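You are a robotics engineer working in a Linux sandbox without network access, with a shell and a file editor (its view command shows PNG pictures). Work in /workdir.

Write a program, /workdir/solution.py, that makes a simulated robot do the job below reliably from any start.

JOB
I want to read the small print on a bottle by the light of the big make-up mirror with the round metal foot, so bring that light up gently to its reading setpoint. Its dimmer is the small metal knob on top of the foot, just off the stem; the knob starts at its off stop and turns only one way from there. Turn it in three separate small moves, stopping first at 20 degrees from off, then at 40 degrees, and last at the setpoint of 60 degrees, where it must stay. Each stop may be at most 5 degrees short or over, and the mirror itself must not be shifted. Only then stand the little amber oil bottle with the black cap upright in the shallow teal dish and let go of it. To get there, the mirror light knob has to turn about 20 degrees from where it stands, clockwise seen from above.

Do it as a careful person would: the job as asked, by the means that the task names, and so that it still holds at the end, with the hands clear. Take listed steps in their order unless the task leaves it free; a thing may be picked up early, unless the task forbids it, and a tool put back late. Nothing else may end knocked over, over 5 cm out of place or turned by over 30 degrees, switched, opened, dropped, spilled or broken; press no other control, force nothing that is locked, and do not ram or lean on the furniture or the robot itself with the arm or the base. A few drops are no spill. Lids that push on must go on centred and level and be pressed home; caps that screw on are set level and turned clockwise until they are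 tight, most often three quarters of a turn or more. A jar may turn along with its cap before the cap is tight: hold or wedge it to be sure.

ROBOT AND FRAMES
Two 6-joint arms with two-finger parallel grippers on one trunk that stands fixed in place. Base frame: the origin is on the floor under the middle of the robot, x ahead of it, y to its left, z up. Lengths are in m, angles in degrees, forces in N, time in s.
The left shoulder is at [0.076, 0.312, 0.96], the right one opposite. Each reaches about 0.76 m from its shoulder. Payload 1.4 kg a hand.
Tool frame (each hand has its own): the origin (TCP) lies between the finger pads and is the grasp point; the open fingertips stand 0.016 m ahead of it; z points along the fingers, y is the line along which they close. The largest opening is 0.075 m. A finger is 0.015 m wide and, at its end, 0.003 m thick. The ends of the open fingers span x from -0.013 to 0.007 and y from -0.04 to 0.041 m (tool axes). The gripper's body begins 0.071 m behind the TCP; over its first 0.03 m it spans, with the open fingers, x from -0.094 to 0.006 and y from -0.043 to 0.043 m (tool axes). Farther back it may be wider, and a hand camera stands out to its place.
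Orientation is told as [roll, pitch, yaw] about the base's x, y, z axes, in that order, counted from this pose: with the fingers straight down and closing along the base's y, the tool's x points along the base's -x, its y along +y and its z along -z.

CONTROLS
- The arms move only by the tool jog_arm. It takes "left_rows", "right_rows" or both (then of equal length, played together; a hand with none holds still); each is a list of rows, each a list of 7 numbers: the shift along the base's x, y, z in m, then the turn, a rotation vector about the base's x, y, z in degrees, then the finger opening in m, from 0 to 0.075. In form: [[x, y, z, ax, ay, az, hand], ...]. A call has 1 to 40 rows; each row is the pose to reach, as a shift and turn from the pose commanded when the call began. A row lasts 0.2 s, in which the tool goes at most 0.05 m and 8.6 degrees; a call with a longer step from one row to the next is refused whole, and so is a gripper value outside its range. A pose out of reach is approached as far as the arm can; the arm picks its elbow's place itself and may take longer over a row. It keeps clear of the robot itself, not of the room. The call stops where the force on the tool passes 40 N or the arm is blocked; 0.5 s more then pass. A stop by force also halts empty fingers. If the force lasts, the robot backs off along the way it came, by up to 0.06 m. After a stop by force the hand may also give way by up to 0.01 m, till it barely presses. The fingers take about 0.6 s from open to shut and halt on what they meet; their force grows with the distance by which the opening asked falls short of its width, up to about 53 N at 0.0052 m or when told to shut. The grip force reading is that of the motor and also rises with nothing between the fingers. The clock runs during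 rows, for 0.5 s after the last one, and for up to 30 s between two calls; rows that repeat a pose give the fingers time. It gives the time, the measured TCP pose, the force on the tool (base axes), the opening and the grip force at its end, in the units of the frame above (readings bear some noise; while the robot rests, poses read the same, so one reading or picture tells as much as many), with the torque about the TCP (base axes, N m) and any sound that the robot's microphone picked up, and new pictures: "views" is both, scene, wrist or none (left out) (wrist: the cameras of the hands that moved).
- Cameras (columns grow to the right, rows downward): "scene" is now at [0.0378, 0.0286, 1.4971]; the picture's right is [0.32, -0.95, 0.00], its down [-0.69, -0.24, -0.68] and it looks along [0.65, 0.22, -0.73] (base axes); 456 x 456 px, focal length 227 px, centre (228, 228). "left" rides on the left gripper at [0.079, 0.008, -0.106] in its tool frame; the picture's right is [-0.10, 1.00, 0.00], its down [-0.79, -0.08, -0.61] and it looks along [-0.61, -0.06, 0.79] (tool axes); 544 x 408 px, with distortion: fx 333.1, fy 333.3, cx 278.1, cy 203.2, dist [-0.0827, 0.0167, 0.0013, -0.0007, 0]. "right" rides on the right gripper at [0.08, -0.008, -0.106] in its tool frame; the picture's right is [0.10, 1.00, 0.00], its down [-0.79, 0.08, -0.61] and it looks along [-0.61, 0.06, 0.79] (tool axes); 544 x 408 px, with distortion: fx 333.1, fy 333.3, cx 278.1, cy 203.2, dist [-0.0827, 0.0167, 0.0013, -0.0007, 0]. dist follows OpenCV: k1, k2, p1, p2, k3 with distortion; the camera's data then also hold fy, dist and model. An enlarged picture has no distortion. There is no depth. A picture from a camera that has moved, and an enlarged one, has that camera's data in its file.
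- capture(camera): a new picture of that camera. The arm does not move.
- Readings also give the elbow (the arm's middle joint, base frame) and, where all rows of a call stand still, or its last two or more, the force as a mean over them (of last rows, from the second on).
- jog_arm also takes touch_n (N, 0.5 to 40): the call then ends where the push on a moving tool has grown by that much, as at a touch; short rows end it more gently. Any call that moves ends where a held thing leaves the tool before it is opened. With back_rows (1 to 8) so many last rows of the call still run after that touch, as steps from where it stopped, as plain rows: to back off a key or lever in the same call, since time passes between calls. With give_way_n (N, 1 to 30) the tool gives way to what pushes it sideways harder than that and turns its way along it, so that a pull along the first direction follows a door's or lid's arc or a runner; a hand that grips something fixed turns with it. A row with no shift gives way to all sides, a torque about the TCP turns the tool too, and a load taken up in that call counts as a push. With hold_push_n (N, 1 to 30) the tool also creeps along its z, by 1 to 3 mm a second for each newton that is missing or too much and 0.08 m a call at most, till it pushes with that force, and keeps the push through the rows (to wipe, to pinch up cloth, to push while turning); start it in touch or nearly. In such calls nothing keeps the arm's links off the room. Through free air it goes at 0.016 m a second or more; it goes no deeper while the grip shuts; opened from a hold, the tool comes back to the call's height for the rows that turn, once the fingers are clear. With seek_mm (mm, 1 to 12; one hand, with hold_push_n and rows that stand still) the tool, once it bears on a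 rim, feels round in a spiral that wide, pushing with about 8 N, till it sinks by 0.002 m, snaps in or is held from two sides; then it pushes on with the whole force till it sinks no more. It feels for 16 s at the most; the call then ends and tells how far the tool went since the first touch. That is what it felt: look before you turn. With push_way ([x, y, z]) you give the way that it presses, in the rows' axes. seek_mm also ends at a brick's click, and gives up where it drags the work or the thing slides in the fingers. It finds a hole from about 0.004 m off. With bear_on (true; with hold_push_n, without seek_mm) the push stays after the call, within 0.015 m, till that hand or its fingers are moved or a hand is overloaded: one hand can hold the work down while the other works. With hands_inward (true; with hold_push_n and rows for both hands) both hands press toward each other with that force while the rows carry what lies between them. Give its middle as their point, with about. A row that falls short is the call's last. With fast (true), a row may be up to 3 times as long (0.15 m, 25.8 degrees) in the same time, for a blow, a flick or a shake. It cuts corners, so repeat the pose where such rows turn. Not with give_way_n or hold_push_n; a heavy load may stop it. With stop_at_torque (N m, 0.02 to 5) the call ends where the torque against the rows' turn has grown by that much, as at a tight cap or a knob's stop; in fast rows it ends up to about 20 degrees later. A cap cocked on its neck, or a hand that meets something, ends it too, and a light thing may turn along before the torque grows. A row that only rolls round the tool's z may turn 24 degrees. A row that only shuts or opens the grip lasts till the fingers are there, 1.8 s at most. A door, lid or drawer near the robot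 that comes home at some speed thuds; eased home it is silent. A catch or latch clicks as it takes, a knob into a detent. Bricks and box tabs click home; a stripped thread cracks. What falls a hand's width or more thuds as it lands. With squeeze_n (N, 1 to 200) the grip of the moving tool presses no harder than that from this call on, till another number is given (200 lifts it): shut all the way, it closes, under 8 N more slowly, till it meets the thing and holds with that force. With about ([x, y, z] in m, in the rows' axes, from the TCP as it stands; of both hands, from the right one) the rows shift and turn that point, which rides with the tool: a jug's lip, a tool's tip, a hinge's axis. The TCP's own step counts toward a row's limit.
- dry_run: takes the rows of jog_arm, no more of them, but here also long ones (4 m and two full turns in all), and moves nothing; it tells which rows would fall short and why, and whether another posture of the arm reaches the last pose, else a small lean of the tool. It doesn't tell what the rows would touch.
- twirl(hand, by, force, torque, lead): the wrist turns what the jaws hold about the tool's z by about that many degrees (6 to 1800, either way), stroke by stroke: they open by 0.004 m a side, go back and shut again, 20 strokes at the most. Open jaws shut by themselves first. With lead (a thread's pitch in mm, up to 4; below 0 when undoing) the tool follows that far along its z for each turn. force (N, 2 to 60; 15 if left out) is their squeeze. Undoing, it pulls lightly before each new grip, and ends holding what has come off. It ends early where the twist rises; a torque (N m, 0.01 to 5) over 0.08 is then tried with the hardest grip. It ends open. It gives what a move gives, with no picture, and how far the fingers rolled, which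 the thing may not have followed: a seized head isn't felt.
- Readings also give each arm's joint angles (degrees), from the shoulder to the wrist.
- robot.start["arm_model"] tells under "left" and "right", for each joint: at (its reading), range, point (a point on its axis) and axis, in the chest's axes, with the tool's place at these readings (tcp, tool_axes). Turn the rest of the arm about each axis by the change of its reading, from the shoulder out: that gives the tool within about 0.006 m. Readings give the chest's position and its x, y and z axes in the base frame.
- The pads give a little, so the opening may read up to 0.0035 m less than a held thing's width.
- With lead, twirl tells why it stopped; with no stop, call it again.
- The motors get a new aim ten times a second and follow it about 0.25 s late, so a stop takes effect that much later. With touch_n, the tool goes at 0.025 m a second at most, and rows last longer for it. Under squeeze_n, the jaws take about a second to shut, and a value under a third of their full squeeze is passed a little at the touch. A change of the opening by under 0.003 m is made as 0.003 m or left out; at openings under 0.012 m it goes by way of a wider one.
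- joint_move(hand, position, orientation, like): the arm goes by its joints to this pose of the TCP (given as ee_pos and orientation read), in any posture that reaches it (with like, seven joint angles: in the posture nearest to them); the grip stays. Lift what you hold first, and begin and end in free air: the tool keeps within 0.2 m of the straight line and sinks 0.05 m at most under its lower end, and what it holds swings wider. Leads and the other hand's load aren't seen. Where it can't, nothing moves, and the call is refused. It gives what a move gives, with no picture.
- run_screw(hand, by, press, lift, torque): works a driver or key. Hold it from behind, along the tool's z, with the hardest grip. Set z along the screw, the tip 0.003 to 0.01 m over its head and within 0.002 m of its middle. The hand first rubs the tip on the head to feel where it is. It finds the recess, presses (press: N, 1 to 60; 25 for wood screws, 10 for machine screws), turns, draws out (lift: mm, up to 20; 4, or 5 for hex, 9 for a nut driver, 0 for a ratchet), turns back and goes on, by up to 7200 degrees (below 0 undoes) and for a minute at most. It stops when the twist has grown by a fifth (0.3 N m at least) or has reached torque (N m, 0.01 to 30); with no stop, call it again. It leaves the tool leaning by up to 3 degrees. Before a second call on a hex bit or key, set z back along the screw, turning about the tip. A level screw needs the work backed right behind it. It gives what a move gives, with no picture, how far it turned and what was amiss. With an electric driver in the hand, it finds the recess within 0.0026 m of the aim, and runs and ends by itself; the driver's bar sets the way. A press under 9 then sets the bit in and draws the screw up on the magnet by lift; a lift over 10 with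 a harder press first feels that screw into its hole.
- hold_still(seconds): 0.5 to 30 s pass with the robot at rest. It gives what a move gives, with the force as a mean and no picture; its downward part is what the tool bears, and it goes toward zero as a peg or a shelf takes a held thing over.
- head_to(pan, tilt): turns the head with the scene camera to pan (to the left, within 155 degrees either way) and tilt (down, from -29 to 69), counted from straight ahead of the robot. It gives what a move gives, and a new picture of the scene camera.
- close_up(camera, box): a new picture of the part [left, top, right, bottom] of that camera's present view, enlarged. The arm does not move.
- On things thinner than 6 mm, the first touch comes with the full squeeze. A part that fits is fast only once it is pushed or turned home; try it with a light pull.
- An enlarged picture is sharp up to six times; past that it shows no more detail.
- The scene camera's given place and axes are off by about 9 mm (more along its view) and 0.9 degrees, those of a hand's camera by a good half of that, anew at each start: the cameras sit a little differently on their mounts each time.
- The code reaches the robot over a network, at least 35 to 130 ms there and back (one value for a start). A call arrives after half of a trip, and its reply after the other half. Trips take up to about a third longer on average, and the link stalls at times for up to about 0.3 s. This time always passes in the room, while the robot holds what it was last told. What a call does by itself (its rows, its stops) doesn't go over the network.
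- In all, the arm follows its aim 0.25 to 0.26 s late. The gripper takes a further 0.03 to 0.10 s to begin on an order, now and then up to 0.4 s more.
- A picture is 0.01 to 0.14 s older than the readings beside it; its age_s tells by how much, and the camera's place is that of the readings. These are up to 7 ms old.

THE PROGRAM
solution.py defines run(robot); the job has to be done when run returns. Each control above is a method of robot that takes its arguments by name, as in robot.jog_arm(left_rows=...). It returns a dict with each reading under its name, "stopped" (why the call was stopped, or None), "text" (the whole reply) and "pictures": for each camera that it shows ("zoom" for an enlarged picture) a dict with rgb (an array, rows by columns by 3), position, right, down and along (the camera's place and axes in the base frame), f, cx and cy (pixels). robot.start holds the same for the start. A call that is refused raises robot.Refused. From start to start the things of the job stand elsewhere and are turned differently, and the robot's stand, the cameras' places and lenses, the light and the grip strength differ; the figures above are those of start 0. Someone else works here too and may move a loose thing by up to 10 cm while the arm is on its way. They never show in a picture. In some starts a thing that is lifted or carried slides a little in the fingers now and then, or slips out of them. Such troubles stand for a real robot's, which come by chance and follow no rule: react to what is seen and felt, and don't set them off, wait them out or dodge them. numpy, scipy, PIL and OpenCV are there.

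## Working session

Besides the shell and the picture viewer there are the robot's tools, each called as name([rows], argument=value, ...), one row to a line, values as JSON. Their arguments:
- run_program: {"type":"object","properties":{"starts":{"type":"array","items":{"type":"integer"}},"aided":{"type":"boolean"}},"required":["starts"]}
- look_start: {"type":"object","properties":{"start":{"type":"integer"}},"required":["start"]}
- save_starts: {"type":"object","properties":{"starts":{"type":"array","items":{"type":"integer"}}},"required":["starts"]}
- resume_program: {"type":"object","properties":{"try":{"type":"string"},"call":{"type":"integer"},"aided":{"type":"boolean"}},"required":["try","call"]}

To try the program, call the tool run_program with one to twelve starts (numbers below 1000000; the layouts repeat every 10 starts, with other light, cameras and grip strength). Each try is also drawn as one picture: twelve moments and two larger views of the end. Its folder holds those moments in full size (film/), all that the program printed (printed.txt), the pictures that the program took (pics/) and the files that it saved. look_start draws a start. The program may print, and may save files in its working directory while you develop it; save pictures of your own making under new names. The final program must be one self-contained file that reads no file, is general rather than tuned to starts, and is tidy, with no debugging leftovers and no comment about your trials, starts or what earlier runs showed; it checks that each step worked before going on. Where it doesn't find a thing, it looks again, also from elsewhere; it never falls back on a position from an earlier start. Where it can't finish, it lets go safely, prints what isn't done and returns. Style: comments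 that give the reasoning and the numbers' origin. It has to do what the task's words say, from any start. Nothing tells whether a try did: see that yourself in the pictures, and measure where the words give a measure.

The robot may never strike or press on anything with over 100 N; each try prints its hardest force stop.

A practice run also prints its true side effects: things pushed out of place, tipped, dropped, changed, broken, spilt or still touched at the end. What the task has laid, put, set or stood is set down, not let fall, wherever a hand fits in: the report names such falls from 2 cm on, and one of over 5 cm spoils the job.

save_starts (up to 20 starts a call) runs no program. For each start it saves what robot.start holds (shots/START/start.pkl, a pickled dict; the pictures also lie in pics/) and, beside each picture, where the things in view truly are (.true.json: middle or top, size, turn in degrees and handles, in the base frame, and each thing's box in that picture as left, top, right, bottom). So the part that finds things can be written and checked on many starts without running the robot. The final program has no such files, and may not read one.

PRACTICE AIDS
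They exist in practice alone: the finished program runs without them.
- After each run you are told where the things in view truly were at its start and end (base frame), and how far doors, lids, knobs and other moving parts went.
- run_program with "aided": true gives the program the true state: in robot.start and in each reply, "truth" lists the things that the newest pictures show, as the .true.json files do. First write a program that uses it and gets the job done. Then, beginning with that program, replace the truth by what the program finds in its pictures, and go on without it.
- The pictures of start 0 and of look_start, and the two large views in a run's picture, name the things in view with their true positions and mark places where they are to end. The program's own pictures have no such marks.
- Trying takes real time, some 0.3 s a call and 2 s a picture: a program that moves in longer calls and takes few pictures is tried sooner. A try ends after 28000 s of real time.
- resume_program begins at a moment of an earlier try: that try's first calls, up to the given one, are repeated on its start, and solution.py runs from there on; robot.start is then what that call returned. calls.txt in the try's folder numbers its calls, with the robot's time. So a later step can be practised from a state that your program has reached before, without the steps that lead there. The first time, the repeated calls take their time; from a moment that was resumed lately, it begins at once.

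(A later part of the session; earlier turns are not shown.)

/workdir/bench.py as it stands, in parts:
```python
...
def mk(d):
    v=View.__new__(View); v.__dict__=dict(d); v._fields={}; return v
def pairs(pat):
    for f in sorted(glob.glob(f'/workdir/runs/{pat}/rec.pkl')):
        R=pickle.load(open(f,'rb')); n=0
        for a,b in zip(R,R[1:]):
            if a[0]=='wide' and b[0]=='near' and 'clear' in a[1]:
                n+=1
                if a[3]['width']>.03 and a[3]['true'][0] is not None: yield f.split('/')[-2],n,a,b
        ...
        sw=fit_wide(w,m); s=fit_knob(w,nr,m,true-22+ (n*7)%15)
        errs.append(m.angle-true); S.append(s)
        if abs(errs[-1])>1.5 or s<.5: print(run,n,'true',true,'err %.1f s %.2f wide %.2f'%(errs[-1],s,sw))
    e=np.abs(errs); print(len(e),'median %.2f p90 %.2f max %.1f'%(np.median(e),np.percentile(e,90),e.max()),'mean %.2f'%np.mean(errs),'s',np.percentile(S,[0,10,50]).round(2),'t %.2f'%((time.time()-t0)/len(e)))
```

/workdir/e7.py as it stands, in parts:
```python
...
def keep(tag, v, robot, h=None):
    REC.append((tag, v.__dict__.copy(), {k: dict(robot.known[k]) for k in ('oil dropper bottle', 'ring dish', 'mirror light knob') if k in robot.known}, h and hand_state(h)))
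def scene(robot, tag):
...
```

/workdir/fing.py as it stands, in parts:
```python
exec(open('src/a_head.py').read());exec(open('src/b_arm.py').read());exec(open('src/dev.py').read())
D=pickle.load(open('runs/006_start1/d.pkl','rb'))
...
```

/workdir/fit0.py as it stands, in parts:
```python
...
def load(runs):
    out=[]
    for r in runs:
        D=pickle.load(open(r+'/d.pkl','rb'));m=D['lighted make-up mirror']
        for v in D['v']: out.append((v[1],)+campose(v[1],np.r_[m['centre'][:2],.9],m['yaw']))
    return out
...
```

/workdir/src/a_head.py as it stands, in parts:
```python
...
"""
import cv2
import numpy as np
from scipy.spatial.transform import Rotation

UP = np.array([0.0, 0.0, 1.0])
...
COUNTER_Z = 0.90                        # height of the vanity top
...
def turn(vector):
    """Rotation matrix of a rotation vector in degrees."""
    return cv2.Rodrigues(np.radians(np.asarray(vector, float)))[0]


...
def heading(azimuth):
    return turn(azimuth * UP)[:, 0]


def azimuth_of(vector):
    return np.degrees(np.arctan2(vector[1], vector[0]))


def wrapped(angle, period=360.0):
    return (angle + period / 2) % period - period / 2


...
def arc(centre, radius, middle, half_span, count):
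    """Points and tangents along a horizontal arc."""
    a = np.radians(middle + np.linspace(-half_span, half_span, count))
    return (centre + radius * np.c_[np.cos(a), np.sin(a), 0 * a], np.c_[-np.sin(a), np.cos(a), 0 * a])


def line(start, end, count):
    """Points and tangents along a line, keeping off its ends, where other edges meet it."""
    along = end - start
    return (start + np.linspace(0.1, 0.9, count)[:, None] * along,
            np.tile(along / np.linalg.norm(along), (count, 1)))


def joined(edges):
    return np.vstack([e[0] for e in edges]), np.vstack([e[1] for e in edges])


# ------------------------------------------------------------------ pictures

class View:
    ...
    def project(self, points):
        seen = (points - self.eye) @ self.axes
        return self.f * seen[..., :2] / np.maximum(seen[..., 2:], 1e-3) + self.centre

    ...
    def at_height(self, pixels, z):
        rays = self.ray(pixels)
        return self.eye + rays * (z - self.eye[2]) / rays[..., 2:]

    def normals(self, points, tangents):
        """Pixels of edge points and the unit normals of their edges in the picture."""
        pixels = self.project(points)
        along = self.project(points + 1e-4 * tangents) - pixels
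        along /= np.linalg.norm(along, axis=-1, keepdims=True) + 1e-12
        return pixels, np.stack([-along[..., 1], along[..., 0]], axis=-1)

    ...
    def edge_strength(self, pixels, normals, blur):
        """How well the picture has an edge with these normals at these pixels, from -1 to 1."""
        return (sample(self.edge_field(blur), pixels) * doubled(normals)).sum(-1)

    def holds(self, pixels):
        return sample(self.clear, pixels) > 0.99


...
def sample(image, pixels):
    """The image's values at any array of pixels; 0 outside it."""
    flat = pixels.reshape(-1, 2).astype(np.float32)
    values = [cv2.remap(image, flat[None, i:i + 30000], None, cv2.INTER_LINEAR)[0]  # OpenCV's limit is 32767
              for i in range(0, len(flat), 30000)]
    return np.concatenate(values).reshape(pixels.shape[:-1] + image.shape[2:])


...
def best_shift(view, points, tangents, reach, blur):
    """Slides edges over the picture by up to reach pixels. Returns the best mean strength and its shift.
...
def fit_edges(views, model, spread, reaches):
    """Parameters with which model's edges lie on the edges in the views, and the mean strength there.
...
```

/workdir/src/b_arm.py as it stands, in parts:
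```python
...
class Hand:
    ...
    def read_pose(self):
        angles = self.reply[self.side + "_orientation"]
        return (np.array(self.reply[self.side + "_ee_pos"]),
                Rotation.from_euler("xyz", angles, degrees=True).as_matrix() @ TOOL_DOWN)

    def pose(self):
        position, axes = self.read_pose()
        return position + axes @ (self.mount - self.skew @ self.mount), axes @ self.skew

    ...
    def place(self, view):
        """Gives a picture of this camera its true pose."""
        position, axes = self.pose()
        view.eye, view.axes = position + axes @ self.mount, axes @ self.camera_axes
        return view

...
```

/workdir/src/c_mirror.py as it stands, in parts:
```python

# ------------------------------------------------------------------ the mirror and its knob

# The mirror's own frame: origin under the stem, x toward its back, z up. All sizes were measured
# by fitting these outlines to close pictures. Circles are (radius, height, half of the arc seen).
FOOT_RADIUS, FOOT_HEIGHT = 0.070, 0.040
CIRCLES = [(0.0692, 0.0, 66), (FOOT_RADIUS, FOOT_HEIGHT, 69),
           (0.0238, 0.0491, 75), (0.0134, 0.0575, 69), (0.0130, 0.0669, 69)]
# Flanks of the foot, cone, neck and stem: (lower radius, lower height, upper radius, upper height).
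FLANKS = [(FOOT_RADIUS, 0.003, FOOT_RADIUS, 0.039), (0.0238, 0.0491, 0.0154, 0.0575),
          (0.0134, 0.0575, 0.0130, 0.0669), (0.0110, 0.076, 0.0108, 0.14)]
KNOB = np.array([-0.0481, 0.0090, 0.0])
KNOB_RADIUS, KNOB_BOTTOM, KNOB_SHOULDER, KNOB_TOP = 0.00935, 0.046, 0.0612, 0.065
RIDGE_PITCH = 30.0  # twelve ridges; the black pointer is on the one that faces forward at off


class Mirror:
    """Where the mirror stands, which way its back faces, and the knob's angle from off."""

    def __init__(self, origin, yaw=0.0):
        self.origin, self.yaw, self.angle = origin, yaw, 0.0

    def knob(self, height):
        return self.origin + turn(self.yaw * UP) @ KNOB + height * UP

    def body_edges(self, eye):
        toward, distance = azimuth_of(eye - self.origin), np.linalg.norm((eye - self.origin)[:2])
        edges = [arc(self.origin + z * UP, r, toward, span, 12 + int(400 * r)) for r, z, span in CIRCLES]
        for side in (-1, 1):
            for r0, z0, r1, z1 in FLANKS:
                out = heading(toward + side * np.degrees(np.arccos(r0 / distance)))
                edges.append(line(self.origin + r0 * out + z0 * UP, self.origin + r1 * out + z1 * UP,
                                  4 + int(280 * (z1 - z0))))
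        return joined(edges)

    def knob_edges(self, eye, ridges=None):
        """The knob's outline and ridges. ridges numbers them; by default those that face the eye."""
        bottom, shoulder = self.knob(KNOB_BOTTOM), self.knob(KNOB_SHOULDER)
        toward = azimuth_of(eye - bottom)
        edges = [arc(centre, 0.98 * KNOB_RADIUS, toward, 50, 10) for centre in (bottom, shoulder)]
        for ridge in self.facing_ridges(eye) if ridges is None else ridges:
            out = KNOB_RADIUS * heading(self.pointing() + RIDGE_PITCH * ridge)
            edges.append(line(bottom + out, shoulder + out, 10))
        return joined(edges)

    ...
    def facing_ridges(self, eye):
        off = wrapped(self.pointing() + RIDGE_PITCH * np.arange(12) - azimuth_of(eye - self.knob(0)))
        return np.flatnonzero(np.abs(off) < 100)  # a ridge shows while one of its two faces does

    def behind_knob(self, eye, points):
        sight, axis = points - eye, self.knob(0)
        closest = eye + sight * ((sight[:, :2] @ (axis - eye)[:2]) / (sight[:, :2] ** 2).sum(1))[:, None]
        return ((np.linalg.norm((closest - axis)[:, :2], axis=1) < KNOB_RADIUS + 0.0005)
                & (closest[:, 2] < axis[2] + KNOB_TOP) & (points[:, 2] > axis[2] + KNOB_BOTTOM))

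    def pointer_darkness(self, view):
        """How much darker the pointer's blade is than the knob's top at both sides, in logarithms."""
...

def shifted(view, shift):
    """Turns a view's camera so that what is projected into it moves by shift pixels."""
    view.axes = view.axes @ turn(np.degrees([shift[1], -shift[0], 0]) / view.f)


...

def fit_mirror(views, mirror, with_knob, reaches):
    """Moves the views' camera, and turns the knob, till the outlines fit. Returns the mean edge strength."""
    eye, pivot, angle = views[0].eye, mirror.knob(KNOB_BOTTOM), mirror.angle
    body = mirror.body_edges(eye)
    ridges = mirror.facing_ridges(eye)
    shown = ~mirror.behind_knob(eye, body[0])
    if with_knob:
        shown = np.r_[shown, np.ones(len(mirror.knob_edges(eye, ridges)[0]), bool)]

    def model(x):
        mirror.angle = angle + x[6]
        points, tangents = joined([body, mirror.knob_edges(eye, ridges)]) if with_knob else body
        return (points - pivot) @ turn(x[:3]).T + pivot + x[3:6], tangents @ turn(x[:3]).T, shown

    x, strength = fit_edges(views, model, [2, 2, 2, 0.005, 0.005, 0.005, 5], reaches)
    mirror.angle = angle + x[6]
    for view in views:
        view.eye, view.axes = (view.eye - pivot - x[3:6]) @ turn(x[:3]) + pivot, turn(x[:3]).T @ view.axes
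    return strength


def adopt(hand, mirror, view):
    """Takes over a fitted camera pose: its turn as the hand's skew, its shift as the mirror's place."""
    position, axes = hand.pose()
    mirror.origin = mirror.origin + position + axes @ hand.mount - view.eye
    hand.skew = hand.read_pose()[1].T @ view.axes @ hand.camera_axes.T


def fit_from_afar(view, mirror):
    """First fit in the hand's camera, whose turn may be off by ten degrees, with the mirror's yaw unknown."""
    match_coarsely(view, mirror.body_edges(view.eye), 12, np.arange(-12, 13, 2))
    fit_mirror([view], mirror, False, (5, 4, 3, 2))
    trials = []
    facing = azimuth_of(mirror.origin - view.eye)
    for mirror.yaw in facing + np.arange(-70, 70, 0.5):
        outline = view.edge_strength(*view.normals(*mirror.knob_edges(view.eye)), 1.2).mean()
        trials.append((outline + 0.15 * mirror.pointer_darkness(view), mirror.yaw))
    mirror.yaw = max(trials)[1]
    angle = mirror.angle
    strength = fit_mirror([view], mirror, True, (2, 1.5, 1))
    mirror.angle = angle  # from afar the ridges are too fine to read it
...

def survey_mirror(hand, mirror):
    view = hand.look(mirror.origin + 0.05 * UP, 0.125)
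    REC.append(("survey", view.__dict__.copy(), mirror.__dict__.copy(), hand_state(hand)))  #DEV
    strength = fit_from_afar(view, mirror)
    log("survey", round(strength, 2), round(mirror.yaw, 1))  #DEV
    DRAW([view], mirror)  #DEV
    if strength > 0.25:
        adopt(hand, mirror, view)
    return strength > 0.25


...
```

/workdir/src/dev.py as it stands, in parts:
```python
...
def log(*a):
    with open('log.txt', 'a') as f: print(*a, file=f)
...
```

```bash
cd /workdir; python3 - <<'E'
p='src/c_mirror.py'; s=open(p).read()
a=s.index('def shifted'); b=s.index('def survey_mirror')
s=s[:a]+'''def fit_mirror(views, mirror, with_knob, reaches):
    """Moves the views' camera, and turns the knob, till the outlines fit. Returns the mean edge strength."""
    eye, pivot, angle = views[0].eye, mirror.knob(KNOB_BOTTOM), mirror.angle
    body = mirror.body_edges(eye)
    ridges = mirror.facing_ridges(eye)
    shown = ~mirror.behind_knob(eye, body[0])
    if with_knob:
        shown = np.r_[shown, np.ones(len(mirror.knob_edges(eye, ridges)[0]), bool)]

    def model(x):
        mirror.angle = angle + x[6]
        edges = joined([body, mirror.knob_edges(eye, ridges)]) if with_knob else body
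        return (*moved(edges, pivot, x), shown)

    x, strength = fit_edges(views, model, [2, 2, 2, 0.005, 0.005, 0.005, 5], reaches)
    mirror.angle = angle + x[6]
    for view in views:
        view.follow(pivot, x)
    return strength


def fit_from_afar(view, mirror):
    """First fit in the hand's camera, whose turn may be off by ten degrees, with the mirror's yaw unknown."""
    fit_body(view, mirror.body_edges(view.eye), mirror.origin + FOOT_HEIGHT * UP, reach=12,
             rolls=np.arange(-12, 13, 2), nearer=(-0.03, -0.015, 0, 0.015, 0.03))
    trials = []
    facing = azimuth_of(mirror.origin - view.eye)
    for mirror.yaw in facing + np.arange(-70, 70, 0.5):
        outline = view.edge_strength(*view.normals(*mirror.knob_edges(view.eye)), 1.2).mean()
        trials.append((outline + 0.15 * mirror.pointer_darkness(view), mirror.yaw))
    mirror.yaw = max(trials)[1]
    angle = mirror.angle
    strength = fit_mirror([view], mirror, True, (2, 1.5, 1))
    mirror.angle = angle  # from afar the ridges are too fine to read it
    return strength


def fit_wide(view, mirror):
    """Refit of the whole foot from near by, where the last fit is at most a centimetre off."""
    points, tangents = mirror.body_edges(view.eye)
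    shown = ~mirror.behind_knob(view.eye, points)
    return fit_body(view, (points[shown], tangents[shown]), mirror.knob(KNOB_BOTTOM), reach=5,
                    rolls=(-2, 0, 2), nearer=(-0.008, -0.004, 0, 0.004, 0.008), orbits=(-3, 0, 3))


def fit_knob(wide, near, mirror, least):
    """Reads the knob's angle from its ridges, within one pitch above least. Returns the mean edge strength.

    A knob that is turned a little looks much like one that stands a little to the side, so every
    third degree is tried, each at its best place, and the sharpest fit wins.
    """
    near.eye, near.axes = wide.eye, wide.axes
    pivot, yaw, trials = mirror.knob(KNOB_BOTTOM), mirror.yaw, []
    for angle in least + np.arange(1.5, RIDGE_PITCH, 3.0):
        mirror.angle = angle
        ridges = mirror.facing_ridges(near.eye)
        _, shift = best_shift(near, *mirror.knob_edges(near.eye), 0.0025 * near.f / np.linalg.norm(pivot - near.eye), 1.9)
        view = near.shifted(shift)

        def model(x):
            mirror.angle = angle + x[6]
            edges = mirror.knob_edges(near.eye, ridges)
            return (*moved(edges, pivot, x), np.ones(len(edges[0]), bool))

        x, strength = fit_edges([view], model, [0.5, 0.5, 0.01, 0.001, 0.001, 0.001, 2], (2, 1.5, 1))
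        view.follow(pivot, x)
        trials.append((strength + POINTER * mirror.pointer_darkness(view), mirror.angle, view))
    _, mirror.angle, view = max(trials, key=lambda trial: trial[0])
    TRIALS[:] = [(round(t[1], 1), round(t[0], 2)) for t in trials]  #DEV
    # Going round the stem brings the knob to where it was seen and leaves the round body in place.
    seen = view.project(pivot)
    orbits = [np.r_[0, 0, orbit, 0, 0, 0] for orbit in np.arange(-4, 4, 0.05)]
    orbit = min(orbits, key=lambda x: abs(near.project(moved((pivot, UP), mirror.origin, x)[0])[0] - seen[0]))
    for view in (wide, near):
        view.follow(mirror.origin, orbit)
    return fit_mirror([wide, near], mirror, True, (2, 1.5, 1, 1))


POINTER = 0.05; TRIALS = []  #DEV


def adopt(hand, thing, view):
    """Takes over a fitted camera pose: its turn as the hand's skew, its shift as the thing's place."""
    position, axes = hand.pose()
    eye = position + axes @ hand.mount
    thing.origin = thing.origin + eye - view.eye
    hand.skew = hand.read_pose()[1].T @ view.axes @ hand.camera_axes.T


'''+s[b:]
s=s.replace('''        return joined(edges)

    def pointing''','''        for side in (-1, 1):
            out = heading(toward + side * 90)
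            edges += [line(self.knob(z0) + r0 * out, self.knob(z1) + r1 * out, 4) for r0, z0, r1, z1 in KNOB_DOME]
        return joined(edges)

    def pointing''')
s=s.replace('''RIDGE_PITCH = 30.0''','''KNOB_DOME = [(0.0072, 0.0630, 0.0040, 0.0647)]
RIDGE_PITCH = 30.0''')
open(p,'w').write(s)

p='src/a_head.py'; s=open(p).read()
s=s.replace('import cv2\n','import copy\nimport itertools\n\nimport cv2\n')
s=s.replace('''# ------------------------------------------------------------------ pictures
''','''def moved(edges, pivot, by):
    """Edges turned about a pivot by the rotation vector by[:3], then shifted by by[3:6]."""
    about = turn(by[:3]).T
    return (edges[0] - pivot) @ about + pivot + by[3:6], edges[1] @ about


# ------------------------------------------------------------------ pictures
''')
s=s.replace('''    def normals(self''','''    def shifted(self, shift):
        """The same picture with its camera turned so that what is projected moves by shift pixels."""
        view = copy.copy(self)
        view.axes = self.axes @ turn(np.degrees([shift[1], -shift[0], 0]) / self.f)
        return view

    def follow(self, pivot, by):
        """Moves the camera so that things at rest look as if they had been moved that way."""
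        about = turn(by[:3])
        self.eye, self.axes = (self.eye - pivot - by[3:6]) @ about + pivot, about.T @ self.axes

    def normals(self''')
s+='''

def fit_body(view, edges, pivot, reach, rolls, nearer, orbits=(0,)):
    """Moves the view's camera till a rigid thing's edges lie on the picture. Returns their mean strength.

    The camera is tried rolled by each of rolls, nearer by each of nearer and gone round the pivot by
    each of orbits, with its aim off by up to reach degrees. The best few are fitted finely.
    """
    sight = (pivot - view.eye) / np.linalg.norm(pivot - view.eye)
    trials = []
    for roll, step, orbit in itertools.product(rolls, nearer, orbits):
        trial = copy.copy(view)
        trial.follow(pivot, np.r_[roll * sight + orbit * UP, -step * sight])
        strength, shift = best_shift(trial, *edges, np.radians(reach) * view.f, 3.0)
        trials.append((strength, trial.shifted(shift)))
    fits = []
    for _, trial in sorted(trials, key=lambda trial: -trial[0])[:5]:
        x, strength = fit_edges([trial], lambda x: (*moved(edges, pivot, x), np.ones(len(edges[0]), bool)),
                                [2, 2, 2, 0.005, 0.005, 0.005], (4, 3, 2, 1.5))
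        trial.follow(pivot, x)
        fits.append((strength, trial.eye, trial.axes))
    strength, view.eye, view.axes = max(fits, key=lambda fit: fit[0])
    return strength
'''
open(p,'w').write(s)
E
python3 bench.py a_head,b_arm,c_mirror '*'
```

```text
009_start8 7 true 18.7 err 1.3 s 0.32 wide 0.41
010_start23 10 true 20.6 err -0.2 s 0.40 wide 0.42
010_start23 17 true 61.1 err 18.7 s 0.47 wide 0.59
010_start8 4 true 0.0 err -2.5 s 0.44 wide 0.53
010_start8 6 true 0.0 err -2.6 s 0.55 wide 0.53
010_start8 8 true 20.5 err -11.9 s 0.43 wide 0.53
010_start8 10 true 20.5 err -12.0 s 0.43 wide 0.54
010_start8 11 true 20.5 err -11.5 s 0.42 wide 0.53
010_start8 15 true 39.6 err 9.4 s 0.28 wide 0.43
010_start8 19 true 39.6 err 19.6 s 0.42 wide 0.55
50 median 0.31 p90 9.64 max 19.6 mean 0.23 s [0.28 0.43 0.57] t 0.30
```

```bash
cd /workdir; cat > w/k.py <<'E'
import sys; sys.path.insert(0,'/workdir')
exec(''.join(open(f'/workdir/src/{n}.py').read() for n in ('a_head','b_arm','c_mirror')))
import bench; bench.View=View
ims=[]
for run,n,a,b in bench.pairs('010*'):
    if (run[4:],n) not in [('start23',17),('start8',8),('start8',15),('start8',19),('start8',10),('start8',6)]: continue
    w,nr=bench.mk(a[1]),bench.mk(b[1]); m=Mirror(a[2]['origin'],a[2]['yaw']); m.angle=a[2]['angle']; true=a[3]['true'][0]
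    sw=fit_wide(w,m); s=fit_knob(w,nr,m,true-22+ (n*7)%15); print(run,n,true,[(float(a),float(b)) for a,b in TRIALS])
    im=nr.rgb[:,:,::-1].copy()
    for u in nr.project(joined([m.body_edges(nr.eye),m.knob_edges(nr.eye)])[0]): cv2.circle(im,tuple(np.round(u*4).astype(int)),4,(0,255,0),-1,cv2.LINE_AA,2)
    ims.append(im[::-1,::-1])
cv2.imwrite('w/a.png',np.vstack([np.hstack(ims[:3]),np.hstack(ims[3:])]))
E
python3 w/k.py
```

```text
010_start23 17 61.1 [(54.6, 0.42), (56.6, 0.42), (60.5, 0.38), (62.7, 0.36), (65.1, 0.29), (70.0, 0.33), (72.1, 0.34), (76.0, 0.31), (78.4, 0.35), (81.3, 0.49)]
010_start8 6 0.0 [(-4.7, 0.8), (-4.3, 0.82), (-1.6, 0.43), (1.3, 0.45), (3.3, 0.44), (5.9, 0.44), (11.7, 0.43), (11.9, 0.43), (14.6, 0.45), (20.9, 0.49)]
010_start8 8 20.5 [(9.8, 0.5), (13.0, 0.43), (18.6, 0.27), (20.1, 0.27), (22.6, 0.32), (25.8, 0.26), (29.1, 0.3), (30.7, 0.34), (37.0, 0.42), (37.5, 0.43)]
010_start8 10 20.5 [(9.1, 0.51), (12.8, 0.3), (14.4, 0.3), (19.1, 0.31), (20.0, 0.36), (26.4, 0.29), (26.9, 0.27), (30.6, 0.35), (36.5, 0.43), (36.9, 0.44)]
010_start8 15 39.6 [(19.3, 0.17), (20.9, 0.15), (24.9, 0.14), (28.1, 0.13), (29.6, 0.15), (34.4, 0.16), (39.2, 0.14), (39.9, 0.16), (41.5, 0.12), (48.3, 0.17)]
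010_start8 19 39.6 [(32.9, 0.27), (34.4, 0.22), (37.6, 0.29), (40.6, 0.21), (44.3, 0.23), (48.1, 0.3), (48.9, 0.3), (52.9, 0.28), (58.4, 0.36), (59.1, 0.38)]
```

View /workdir/w/a.png

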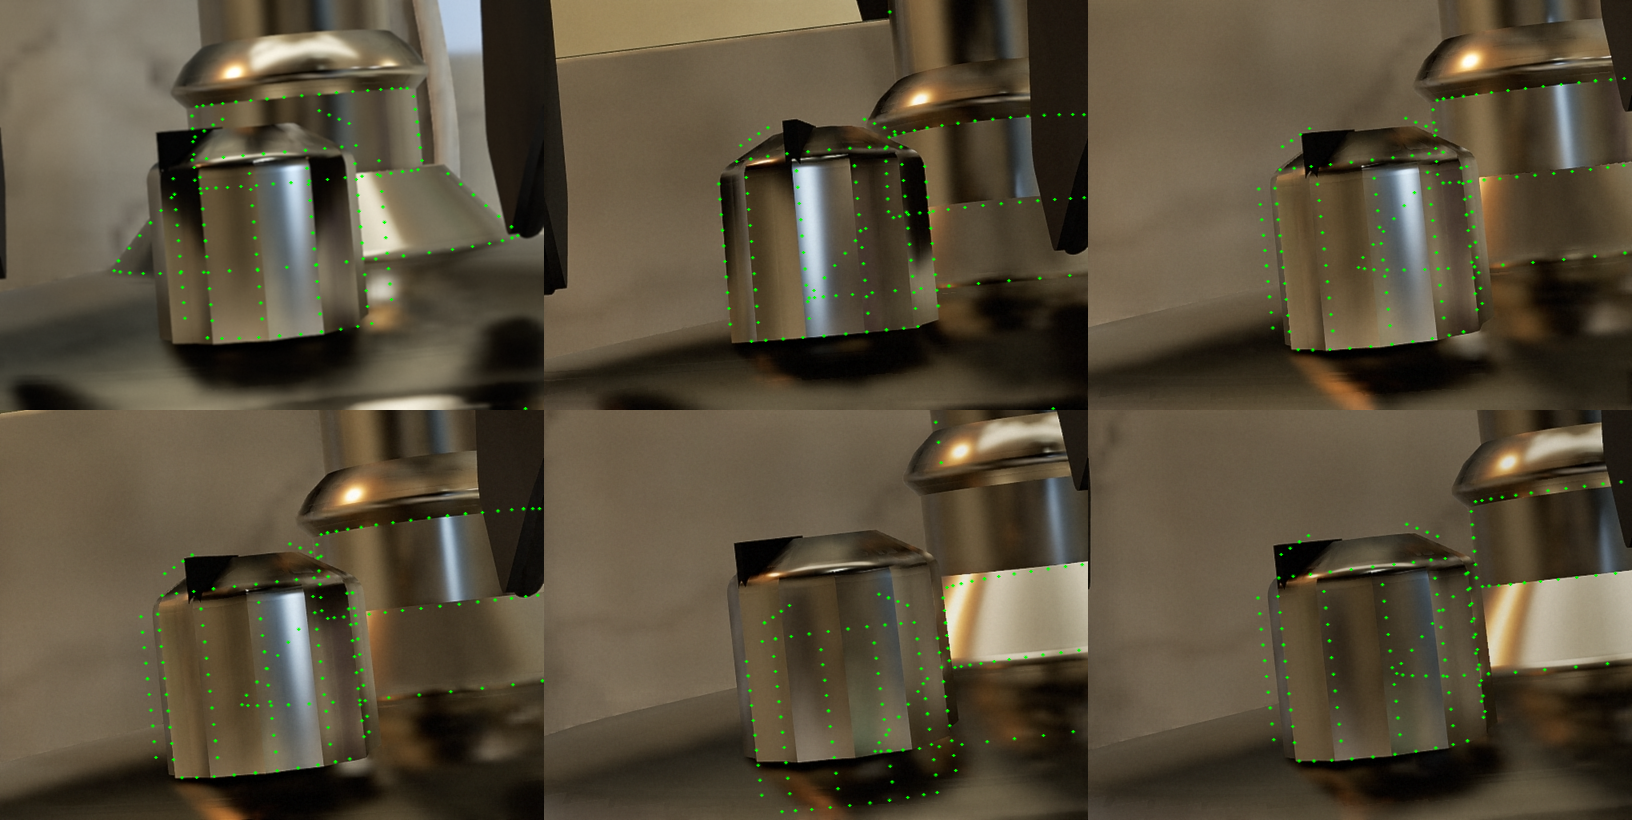

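```bash
cd /workdir; python3 - <<'E'
p='src/c_mirror.py'; s=open(p).read()
a=s.index('def fit_wide'); b=s.index('def adopt')
s=s[:a]+'''def fit_wide(view, mirror):
    """Refit of the whole foot from near by, where the last fit is at most a centimetre off."""
    points, tangents = mirror.body_edges(view.eye)
    shown = ~mirror.behind_knob(view.eye, points)
    edges = joined([(points[shown], tangents[shown]), mirror.knob_edges(view.eye)])
    return fit_body(view, edges, mirror.knob(KNOB_BOTTOM), reach=5,
                    rolls=(-2, 0, 2), nearer=(-0.008, -0.004, 0, 0.004, 0.008), orbits=(-3, 0, 3))


def ridge_profile(view, middle, across, offsets, lean):
    """How sharp a step (0 to 1) the knob's side shows along upright lines at these offsets from its middle."""
    heights = np.linspace(-0.0055, 0.0055, 36)
    points = middle + (offsets[:, None] + lean * heights)[..., None] * across + heights[:, None] * UP
    colours = np.log(sample(view.rgb.astype(np.float32), view.project(points)) + 20)
    bands = colours.reshape(len(offsets), 3, 12, 3).mean(2)  # reflections change with height, so three bands
    # Highlights are soft and ridges are sharp: what a wider filter sees too is taken off.
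    fine, soft = (gaussian_filter1d(bands, width, axis=0, order=1) for width in (2, 5))
    step = np.linalg.norm(fine - soft, axis=-1).mean(1) * ((fine - soft) * fine).sum((1, 2)).clip(0).astype(bool)
    return step / (step + SAT)


def fit_knob(wide, near, mirror, least):
    """Reads the knob's angle from its ridges, within one pitch above least. Returns the mean edge strength.

    A knob that is turned a little looks much like one that stands a little to the side. Only the
    exact spacing of the ridges tells them apart, so all angles, places and sizes are tried.
    """
    near.eye, near.axes = wide.eye, wide.axes
    middle = mirror.knob((KNOB_BOTTOM + KNOB_SHOULDER) / 2)
    toward, distance = azimuth_of(middle - near.eye), np.linalg.norm((middle - near.eye)[:2])
    across, offsets = heading(toward + 90), np.arange(-0.014, 0.014, 0.00005)
    angles, sides = least + np.arange(0, RIDGE_PITCH, 0.3), np.arange(-0.0025, 0.0025, 0.00005)
    off = np.radians(wrapped(mirror.yaw - angles[:, None] + RIDGE_PITCH * np.arange(12) - toward))
    facing = np.abs(off) < np.radians(100)
    ridges = -KNOB_RADIUS * np.sin(off) * distance / (distance - KNOB_RADIUS * np.cos(off))
    trials = []
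    for lean in np.radians([-1.4, -0.7, 0, 0.7, 1.4]):
        profile = ridge_profile(near, middle, across, offsets, lean)
        for size in np.arange(0.96, 1.041, 0.008):
            sharp = np.interp(size * ridges + sides[:, None, None], offsets, profile)
            scores = (sharp * facing).sum(2) / facing.sum(1)
            side, angle = np.unravel_index(scores.argmax(), scores.shape)
            trials.append((scores.max(), sides[side], angles[angle], size, lean))
    TRIALS[:] = sorted(trials)[::-1]  #DEV
    _, side, angle, *_ = max(trials)
    # Going round the stem brings the knob to where it was seen and leaves the round body in place.
    orbit = np.degrees(side / (np.cross(UP, middle - mirror.origin) @ across))
    for view in (wide, near):
        view.follow(mirror.origin, np.r_[orbit * UP, 0, 0, 0])
    mirror.angle = angle + orbit
    return fit_mirror([wide, near], mirror, True, (2, 1.5, 1, 1))


SAT = 0.006; TRIALS = []  #DEV


'''+s[b:]
s=s.replace('''        for side in (-1, 1):
            out = heading(toward + side * 90)
            edges += [line(self.knob(z0) + r0 * out, self.knob(z1) + r1 * out, 4) for r0, z0, r1, z1 in KNOB_DOME]
''','').replace('KNOB_DOME = [(0.0072, 0.0630, 0.0040, 0.0647)]\n','')
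open(p,'w').write(s)
p='src/a_head.py'; s=open(p).read()
s=s.replace('from scipy.spatial','from scipy.ndimage import gaussian_filter1d\nfrom scipy.spatial')
open(p,'w').write(s)
s=open('bench.py').read()
s=s.replace("errs.append(m.angle-true)","best=TRIALS[0]; alt=max([t[0] for t in TRIALS if abs(t[2]-best[2])>4]+[0]); Q.append([best[0],best[0]-alt,best[1]*1000,best[3],np.degrees(best[4]),best[2]-true]); errs.append(m.angle-true)").replace("S=[]","S=[];Q=[]").replace("%(errs[-1],s,sw))","%(errs[-1],s,sw),np.round(Q[-1],2))")
s+="    np.set_printoptions(suppress=True); print(np.percentile(Q,[0,10,50,90,100],axis=0).round(3))\n"
open('bench.py','w').write(s)
E
python3 bench.py a_head,b_arm,c_mirror '*'
```

```text
010_start8 4 true 0.0 err -4.2 s 0.36 wide 0.40 [ 0.81  0.15  1.    1.04  0.7  -5.4 ]
50 median 0.35 p90 0.70 max 4.2 mean 0.15 s [0.36 0.57 0.6 ] t 0.46
[[ 0.804  0.076 -0.85   0.992 -0.7   -5.4  ]
 [ 0.829  0.118 -0.15   0.992  0.    -0.32 ]
 [ 0.865  0.176 -0.05   1.     0.     0.3  ]
 [ 0.934  0.866  0.05   1.     0.7    0.61 ]
 [ 0.953  0.941  1.75   1.04   0.7    1.9  ]]
```

```bash
cd /workdir; cat > bench2.py <<'E'
import sys,time; sys.path.insert(0,'/workdir')
src=''.join(open(f'/workdir/src/{n}.py').read() for n in ('a_head','b_arm','c_mirror'))
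for a,b in zip(sys.argv[2::2],sys.argv[3::2]):
    assert a in src,a; src=src.replace(a,b)
exec(src)
import bench; bench.View=View
rng=np.random.default_rng(0); out=[]; t0=time.time()
for run,n,a,b in bench.pairs(sys.argv[1]):
    for rep in range(3):
        w,nr=bench.mk(a[1]),bench.mk(b[1]); m=Mirror(a[2]['origin'].copy(),a[2]['yaw']); true=a[3]['true'][0]; m.angle=true+rng.normal()*2
        if rep: w.follow(m.knob(.05),rng.normal(size=6)*[1,1,1,.003,.003,.003])
        sw=fit_wide(w,m); s=fit_knob(w,nr,m,true-22+ (n*7)%15); out.append((sw,s,m.angle-true))
o=np.array(out); bad=(np.abs(o[:,2])>2)|(o[:,1]<.47)
print(sys.argv[2:],len(o),'bad',bad.sum(),'accepted-wrong',((np.abs(o[:,2])>2)&(o[:,1]>=.47)).sum(),o[bad].round(2).tolist()[:8],'t %.2f'%((time.time()-t0)/len(o)))
E
export OMP_NUM_THREADS=1 OPENBLAS_NUM_THREADS=1
python3 bench2.py '010*' & python3 bench2.py '010*' '[:5]:' '[:12]:' ; wait
python3 bench2.py '010*' 'joined([(points[shown], tangents[shown]), mirror.knob_edges(view.eye)])' '(points[shown], tangents[shown])' '[:5]:' '[:12]:' & python3 bench2.py '010*' '(4, 3, 2, 1.5))' '(7, 5, 4, 3, 2, 1.5))'; wait
```

```text
[] 117 bad 6 accepted-wrong 0 [[0.36, 0.36, 2.33], [0.41, 0.34, -9.26], [0.41, 0.4, -5.26], [0.42, 0.44, -3.08], [0.41, 0.43, -2.89], [0.41, 0.4, -5.1]] t 0.42
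['[:5]:', '[:12]:'] 117 bad 1 accepted-wrong 0 [[0.41, 0.43, -2.89]] t 0.45
['joined([(points[shown], tangents[shown]), mirror.knob_edges(view.eye)])', '(points[shown], tangents[shown])', '[:5]:', '[:12]:'] 117 bad 21 accepted-wrong 13 [[0.6, 0.48, -8.38], [0.61, 0.43, -13.29], [0.57, 0.49, 7.65], [0.61, 0.47, 13.62], [0.53, 0.52, -2.95], [0.58, 0.61, -30.07], [0.57, 0.61, -30.11], [0.57, 0.58, -29.39]] t 0.43
['(4, 3, 2, 1.5))', '(7, 5, 4, 3, 2, 1.5))'] 117 bad 0 accepted-wrong 0 [] t 0.45
```

```bash
cd /workdir; sed -i 's/\[:5\]:/[:8]:/; s/(4, 3, 2, 1.5))/(7, 5, 4, 3, 2, 1.5))/' src/a_head.py; cat > w/v.py <<'E'
import sys,pickle,glob,cv2,numpy as np
R=pickle.load(open(glob.glob(f'/workdir/runs/{sys.argv[1]}/rec.pkl')[0],'rb')); d={r[0]:r for r in R}
cols=int(sys.argv[2]);H=int(sys.argv[3]);ims=[]
for t in sys.argv[4:]:
    im=d[t][1]['rgb'][:,:,::-1]
    if t[0]=='h': im=im[::-1,::-1]
    k=H/im.shape[0]; im=cv2.resize(im,None,fx=k,fy=k,interpolation=cv2.INTER_AREA); c=np.zeros((H,H*4//3+1,3),np.uint8); c[:im.shape[0],:im.shape[1]]=im; cv2.putText(c,t,(4,16),0,.55,(0,0,255),2); ims.append(c)
while len(ims)%cols: ims.append(ims[0]*0)
cv2.imwrite('/workdir/w/a.png',np.vstack([np.hstack(ims[i:i+cols]) for i in range(0,len(ims),cols)]))
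E
python3 w/v.py 010_start23 4 340 aover afoot abottle cdish h1 h2 h3 h4 h6 h7 h8 h9
```

```text
(no output)
```

View /workdir/w/a.png

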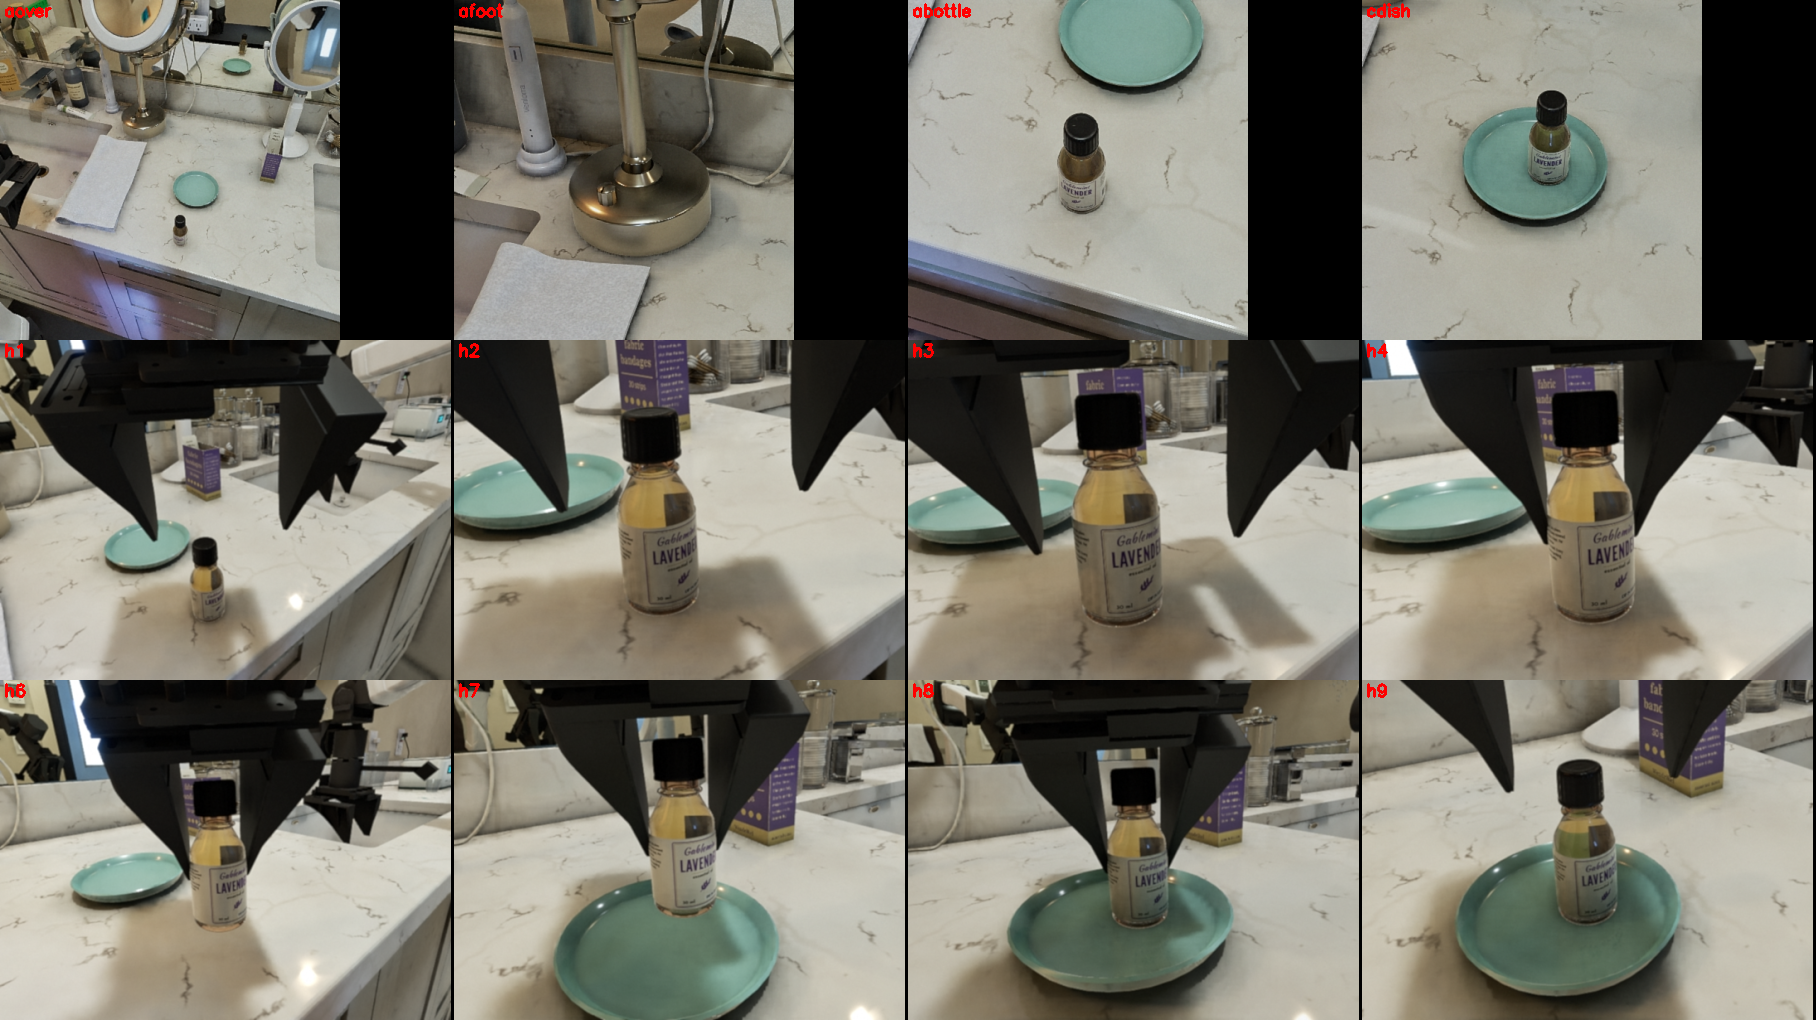

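```bash
cd /workdir; python3 - <<'E'
p='src/c_mirror.py'; s=open(p).read()
a=s.index("# ------------------------------------------------------------------ the mirror and its knob"); b=s.index("    def knob_edges")
s=s[:a]+'''# ------------------------------------------------------------------ the mirror and its knob

# The mirror's own frame: origin under the stem, x toward its back, z up. All sizes were measured
# by fitting these outlines to close pictures.
FOOT_HEIGHT = 0.040
KNOB = np.array([-0.0481, 0.0090, 0.0])
KNOB_RADIUS, KNOB_BOTTOM, KNOB_SHOULDER, KNOB_TOP = 0.00935, 0.046, 0.0612, 0.065
RIDGE_PITCH = 30.0  # twelve ridges; the black pointer is on the one that faces forward at off


class Mirror(RoundThing):
    """Foot, cone, neck and stem of the mirror, which way its back faces, and the knob's angle from off."""

    circles = [(0.0692, 0.0, 0, 66), (0.070, FOOT_HEIGHT, 0, 69),
               (0.0238, 0.0491, 0, 75), (0.0134, 0.0575, 0, 69), (0.0130, 0.0669, 0, 69)]
    flanks = [(0.070, 0.003, 0.070, 0.039), (0.0238, 0.0491, 0.0154, 0.0575),
              (0.0134, 0.0575, 0.0130, 0.0669), (0.0110, 0.076, 0.0108, 0.14)]
    middle, half_view = 0.05, 0.13

    def __init__(self, origin):
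        super().__init__(origin)
        self.yaw, self.angle = 0.0, 0.0

    def knob(self, height):
        return self.origin + turn(self.yaw * UP) @ KNOB + height * UP

'''+s[b:]
open(p,'w').write(s)
s=open('bench.py').read().replace("m=Mirror(a[2]['origin'],a[2]['yaw'])","m=Mirror(a[2]['origin']); m.yaw=a[2]['yaw']"); open('bench.py','w').write(s)
s=open('bench2.py').read().replace("m=Mirror(a[2]['origin'].copy(),a[2]['yaw'])","m=Mirror(a[2]['origin'].copy()); m.yaw=a[2]['yaw']").replace("'b_arm','c_mirror'","'b_arm','b_find','c_mirror'"); open('bench2.py','w').write(s)
E
cat > src/b_find.py <<'E'


# ------------------------------------------------------------------ finding things on the counter

SEARCHED = ((0.25, 0.90), (-0.25, 0.70))  # x and y within the left hand's reach; the wall mirror's images lie beyond
DISH_RADIUS, DISH_RIM, DISH_FLOOR = 0.057, 0.018, 0.004


class RoundThing:
    """A thing with the shape of a turned part, standing with the foot of its axis at origin.

    circles are (radius, height, 0 for the near side or 180 for the far one, half of the arc seen),
    flanks are (lower radius, lower height, upper radius, upper height). A close-up of it is aimed
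    at the height middle and spans half_view to both sides.
    """

    circles, flanks, middle, half_view = [], [], 0.0, 0.0

    def __init__(self, origin):
        self.origin = origin

    @property
    def centre(self):
        return self.origin + self.middle * UP

    def body_edges(self, eye):
        toward, distance = azimuth_of(eye - self.origin), np.linalg.norm((eye - self.origin)[:2])
        edges = [arc(self.origin + z * UP, r, toward + side, span, 12 + int(400 * r))
                 for r, z, side, span in self.circles]
        for side in (-1, 1):
            for r0, z0, r1, z1 in self.flanks:
                out = heading(toward + side * np.degrees(np.arccos(r0 / distance)))
                edges.append(line(self.origin + r0 * out + z0 * UP, self.origin + r1 * out + z1 * UP,
                                  4 + int(280 * (z1 - z0))))
        return joined(edges)


def counter_grid(step, z, area=SEARCHED):
    x, y = np.meshgrid(np.arange(*area[0], step), np.arange(*area[1], step), indexing="ij")
    return np.dstack([x, y, np.full_like(x, z)])


def likely_places(view, kind, count):
    """The places on the counter where a thing of this kind would best explain the picture's edges."""
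    points, tangents = (part[::2] for part in kind(np.zeros(3)).body_edges(np.array([0.5, 0.0, 0.5])))
    grid = counter_grid(0.003, COUNTER_Z)
    scores = np.zeros(grid.shape[:2], np.float32)
    for row, places in enumerate(grid):
        toward = np.arctan2(view.eye[1] - places[:, 1], view.eye[0] - places[:, 0])
        facing = Rotation.from_rotvec(toward[:, None] * UP).as_matrix().transpose(0, 2, 1)
        scores[row] = view.edge_strength(*view.normals(places[:, None] + points @ facing, tangents @ facing), 1.2).mean(1)
    peaks = scores == cv2.dilate(scores, np.ones((21, 21)))  # each the best within 3 cm
    log("   likely", np.sort(scores[peaks])[::-1][:count].round(2))  #DEV
    return grid[peaks][np.argsort(-scores[peaks])[:count]]


def confirm_place(view, thing):
    """Fits a thing to a close-up of the scene camera and corrects its place. Returns the edge strength."""
    fitted = copy.copy(view)
    strength = fit_body(fitted, thing.body_edges(view.eye), thing.centre, reach=1.5, rolls=(0,), nearer=(0,))
    thing.origin = view.at_height(fitted.project(thing.centre), thing.centre[2]) - thing.middle * UP
    return strength


def find_dish(view, area=SEARCHED):
    """Middle of the dish's floor, as the place where a disc of its size best covers teal, or None."""
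    step = 0.002
    grid = counter_grid(step, COUNTER_Z + 0.014, area)  # most of its outline is the rim, a part the wall below
    pixels = view.project(grid)
    seen = view.holds(pixels)
    if not seen.any():
        return None
    colours = np.log(sample(view.rgb.astype(np.float32), pixels) + 8)
    grey = colours.mean(2)
    colours -= np.median(colours[seen & (grey >= np.median(grey[seen]))], axis=0)  # the counter is white
    red, green, blue = colours.transpose(2, 0, 1)
    teal = seen & (green - red > 0.17) & (blue - green < 0.12) & (blue > red)
    radii = np.hypot(*np.mgrid[-45:46, -45:46]) * step
    disc, ring = radii < DISH_RADIUS, (radii > DISH_RADIUS + 0.004) & (radii < 0.085)
    scores = cv2.filter2D(teal.astype(np.float32), -1, disc / disc.sum() - ring / ring.sum(), borderType=cv2.BORDER_CONSTANT)
    log("   dish %.2f" % scores.max())  #DEV
    if scores.max() < 0.45:  # the bottle and the fingers hide up to a third of it
        return None
    return np.r_[grid[scores > scores.max() - 0.02].mean(0)[:2], COUNTER_Z + DISH_FLOOR]
E
cat > src/e_bottle.py <<'E'


# ------------------------------------------------------------------ the bottle

class Bottle(RoundThing):
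    """Base, label, shoulder and cap of the oil bottle, measured in close pictures."""

    circles = [(0.0155, 0.001, 0, 65), (0.016, 0.0345, 0, 65), (0.012, 0.065, 0, 65), (0.0105, 0.083, 180, 65)]
    flanks = [(0.016, 0.003, 0.016, 0.042), (0.0155, 0.046, 0.011, 0.056), (0.012, 0.065, 0.012, 0.081)]
    middle, half_view = 0.04, 0.08
E
cat > w/cal.py <<'E'
import sys,glob,pickle; sys.path.insert(0,'/workdir')
exec(''.join(open(f'/workdir/src/{n}.py').read() for n in ('a_head','b_arm','b_find','c_mirror','e_bottle')))
from scipy.optimize import minimize
import bench; bench.View=View
np.set_printoptions(precision=4,suppress=True,linewidth=200)
def log(*a): pass
V=[]
for f in sorted(glob.glob('/workdir/runs/010*/rec.pkl')):
    for r in pickle.load(open(f,'rb')):
        if r[0] in('h2','h3','h4','h9','abottle'):
            v=bench.mk(r[1]); b=Bottle(np.array(r[2]['oil dropper bottle']['centre'])-.04*UP); V.append((r[0],v,b))
def setp(p):
    Bottle.circles=[(0.0155,p[0],0,65),(0.016,p[1],0,65),(p[2],p[3],0,65),(p[4],p[5],180,65)]
    Bottle.flanks=[(0.016,0.003,0.016,0.042),(p[6],0.046,p[7],0.056),(p[2],0.066,p[2],0.080)]
p=np.array([.001,.0345,.012,.065,.0105,.083,.0155,.011]); setp(p)
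for it in range(4):
    S=[]
    for t,v,b in V:
        a0=v.axes.copy(); s=fit_body(v,b.body_edges(v.eye),b.centre,reach=8 if it==0 and t[0]=='h' else 1,rolls=(-3,0,3) if it==0 else (0,),nearer=(-.01,0,.01) if it==0 else (0,)); S.append(s)
    print(np.round(S,2),p)
    def sc(p,blur):
        setp(p); return np.mean([v.edge_strength(*v.normals(*b.body_edges(v.eye)),blur).mean() for t,v,b in V])
    for k in (0,1,2,3,4,6,7):
        c=[(sc(p+d*np.eye(8)[k],1.2),d) for d in np.arange(-.003,.0031,.0002)]; p=p+max(c)[1]*np.eye(8)[k]
    setp(p)
ims=[]
for t,v,b in V[:5]+V[6:7]:
    im=v.rgb[:,:,::-1].copy()
    for u in v.project(b.body_edges(v.eye)[0]): cv2.circle(im,tuple(np.round(u*4).astype(int)),4,(0,255,0),-1,cv2.LINE_AA,2)
    c=v.project(b.centre).astype(int); im=np.pad(im,((200,200),(200,200),(0,0)))[c[1]+30:c[1]+370,c[0]+110:c[0]+290]; ims.append(im[::-1,::-1] if t[0]=='h' else im)
cv2.imwrite('/workdir/w/a.png',np.hstack(ims))
E
python3 w/cal.py
```

```text
[0.68 0.72 0.73 0.69 0.72 0.69 0.75 0.66 0.65 0.72] [0.001  0.0345 0.012  0.065  0.0105 0.083  0.0155 0.011 ]
[0.78 0.76 0.79 0.74 0.74 0.76 0.78 0.75 0.68 0.74] [0.001  0.0375 0.0116 0.065  0.0101 0.083  0.0147 0.0106]
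[0.78 0.8  0.85 0.8  0.83 0.77 0.84 0.8  0.82 0.82] [0.001  0.0399 0.0116 0.0648 0.0101 0.083  0.0149 0.0104]
[0.77 0.8  0.85 0.8  0.83 0.77 0.84 0.81 0.83 0.82] [0.001  0.0399 0.0116 0.0648 0.0101 0.083  0.0149 0.0102]
```

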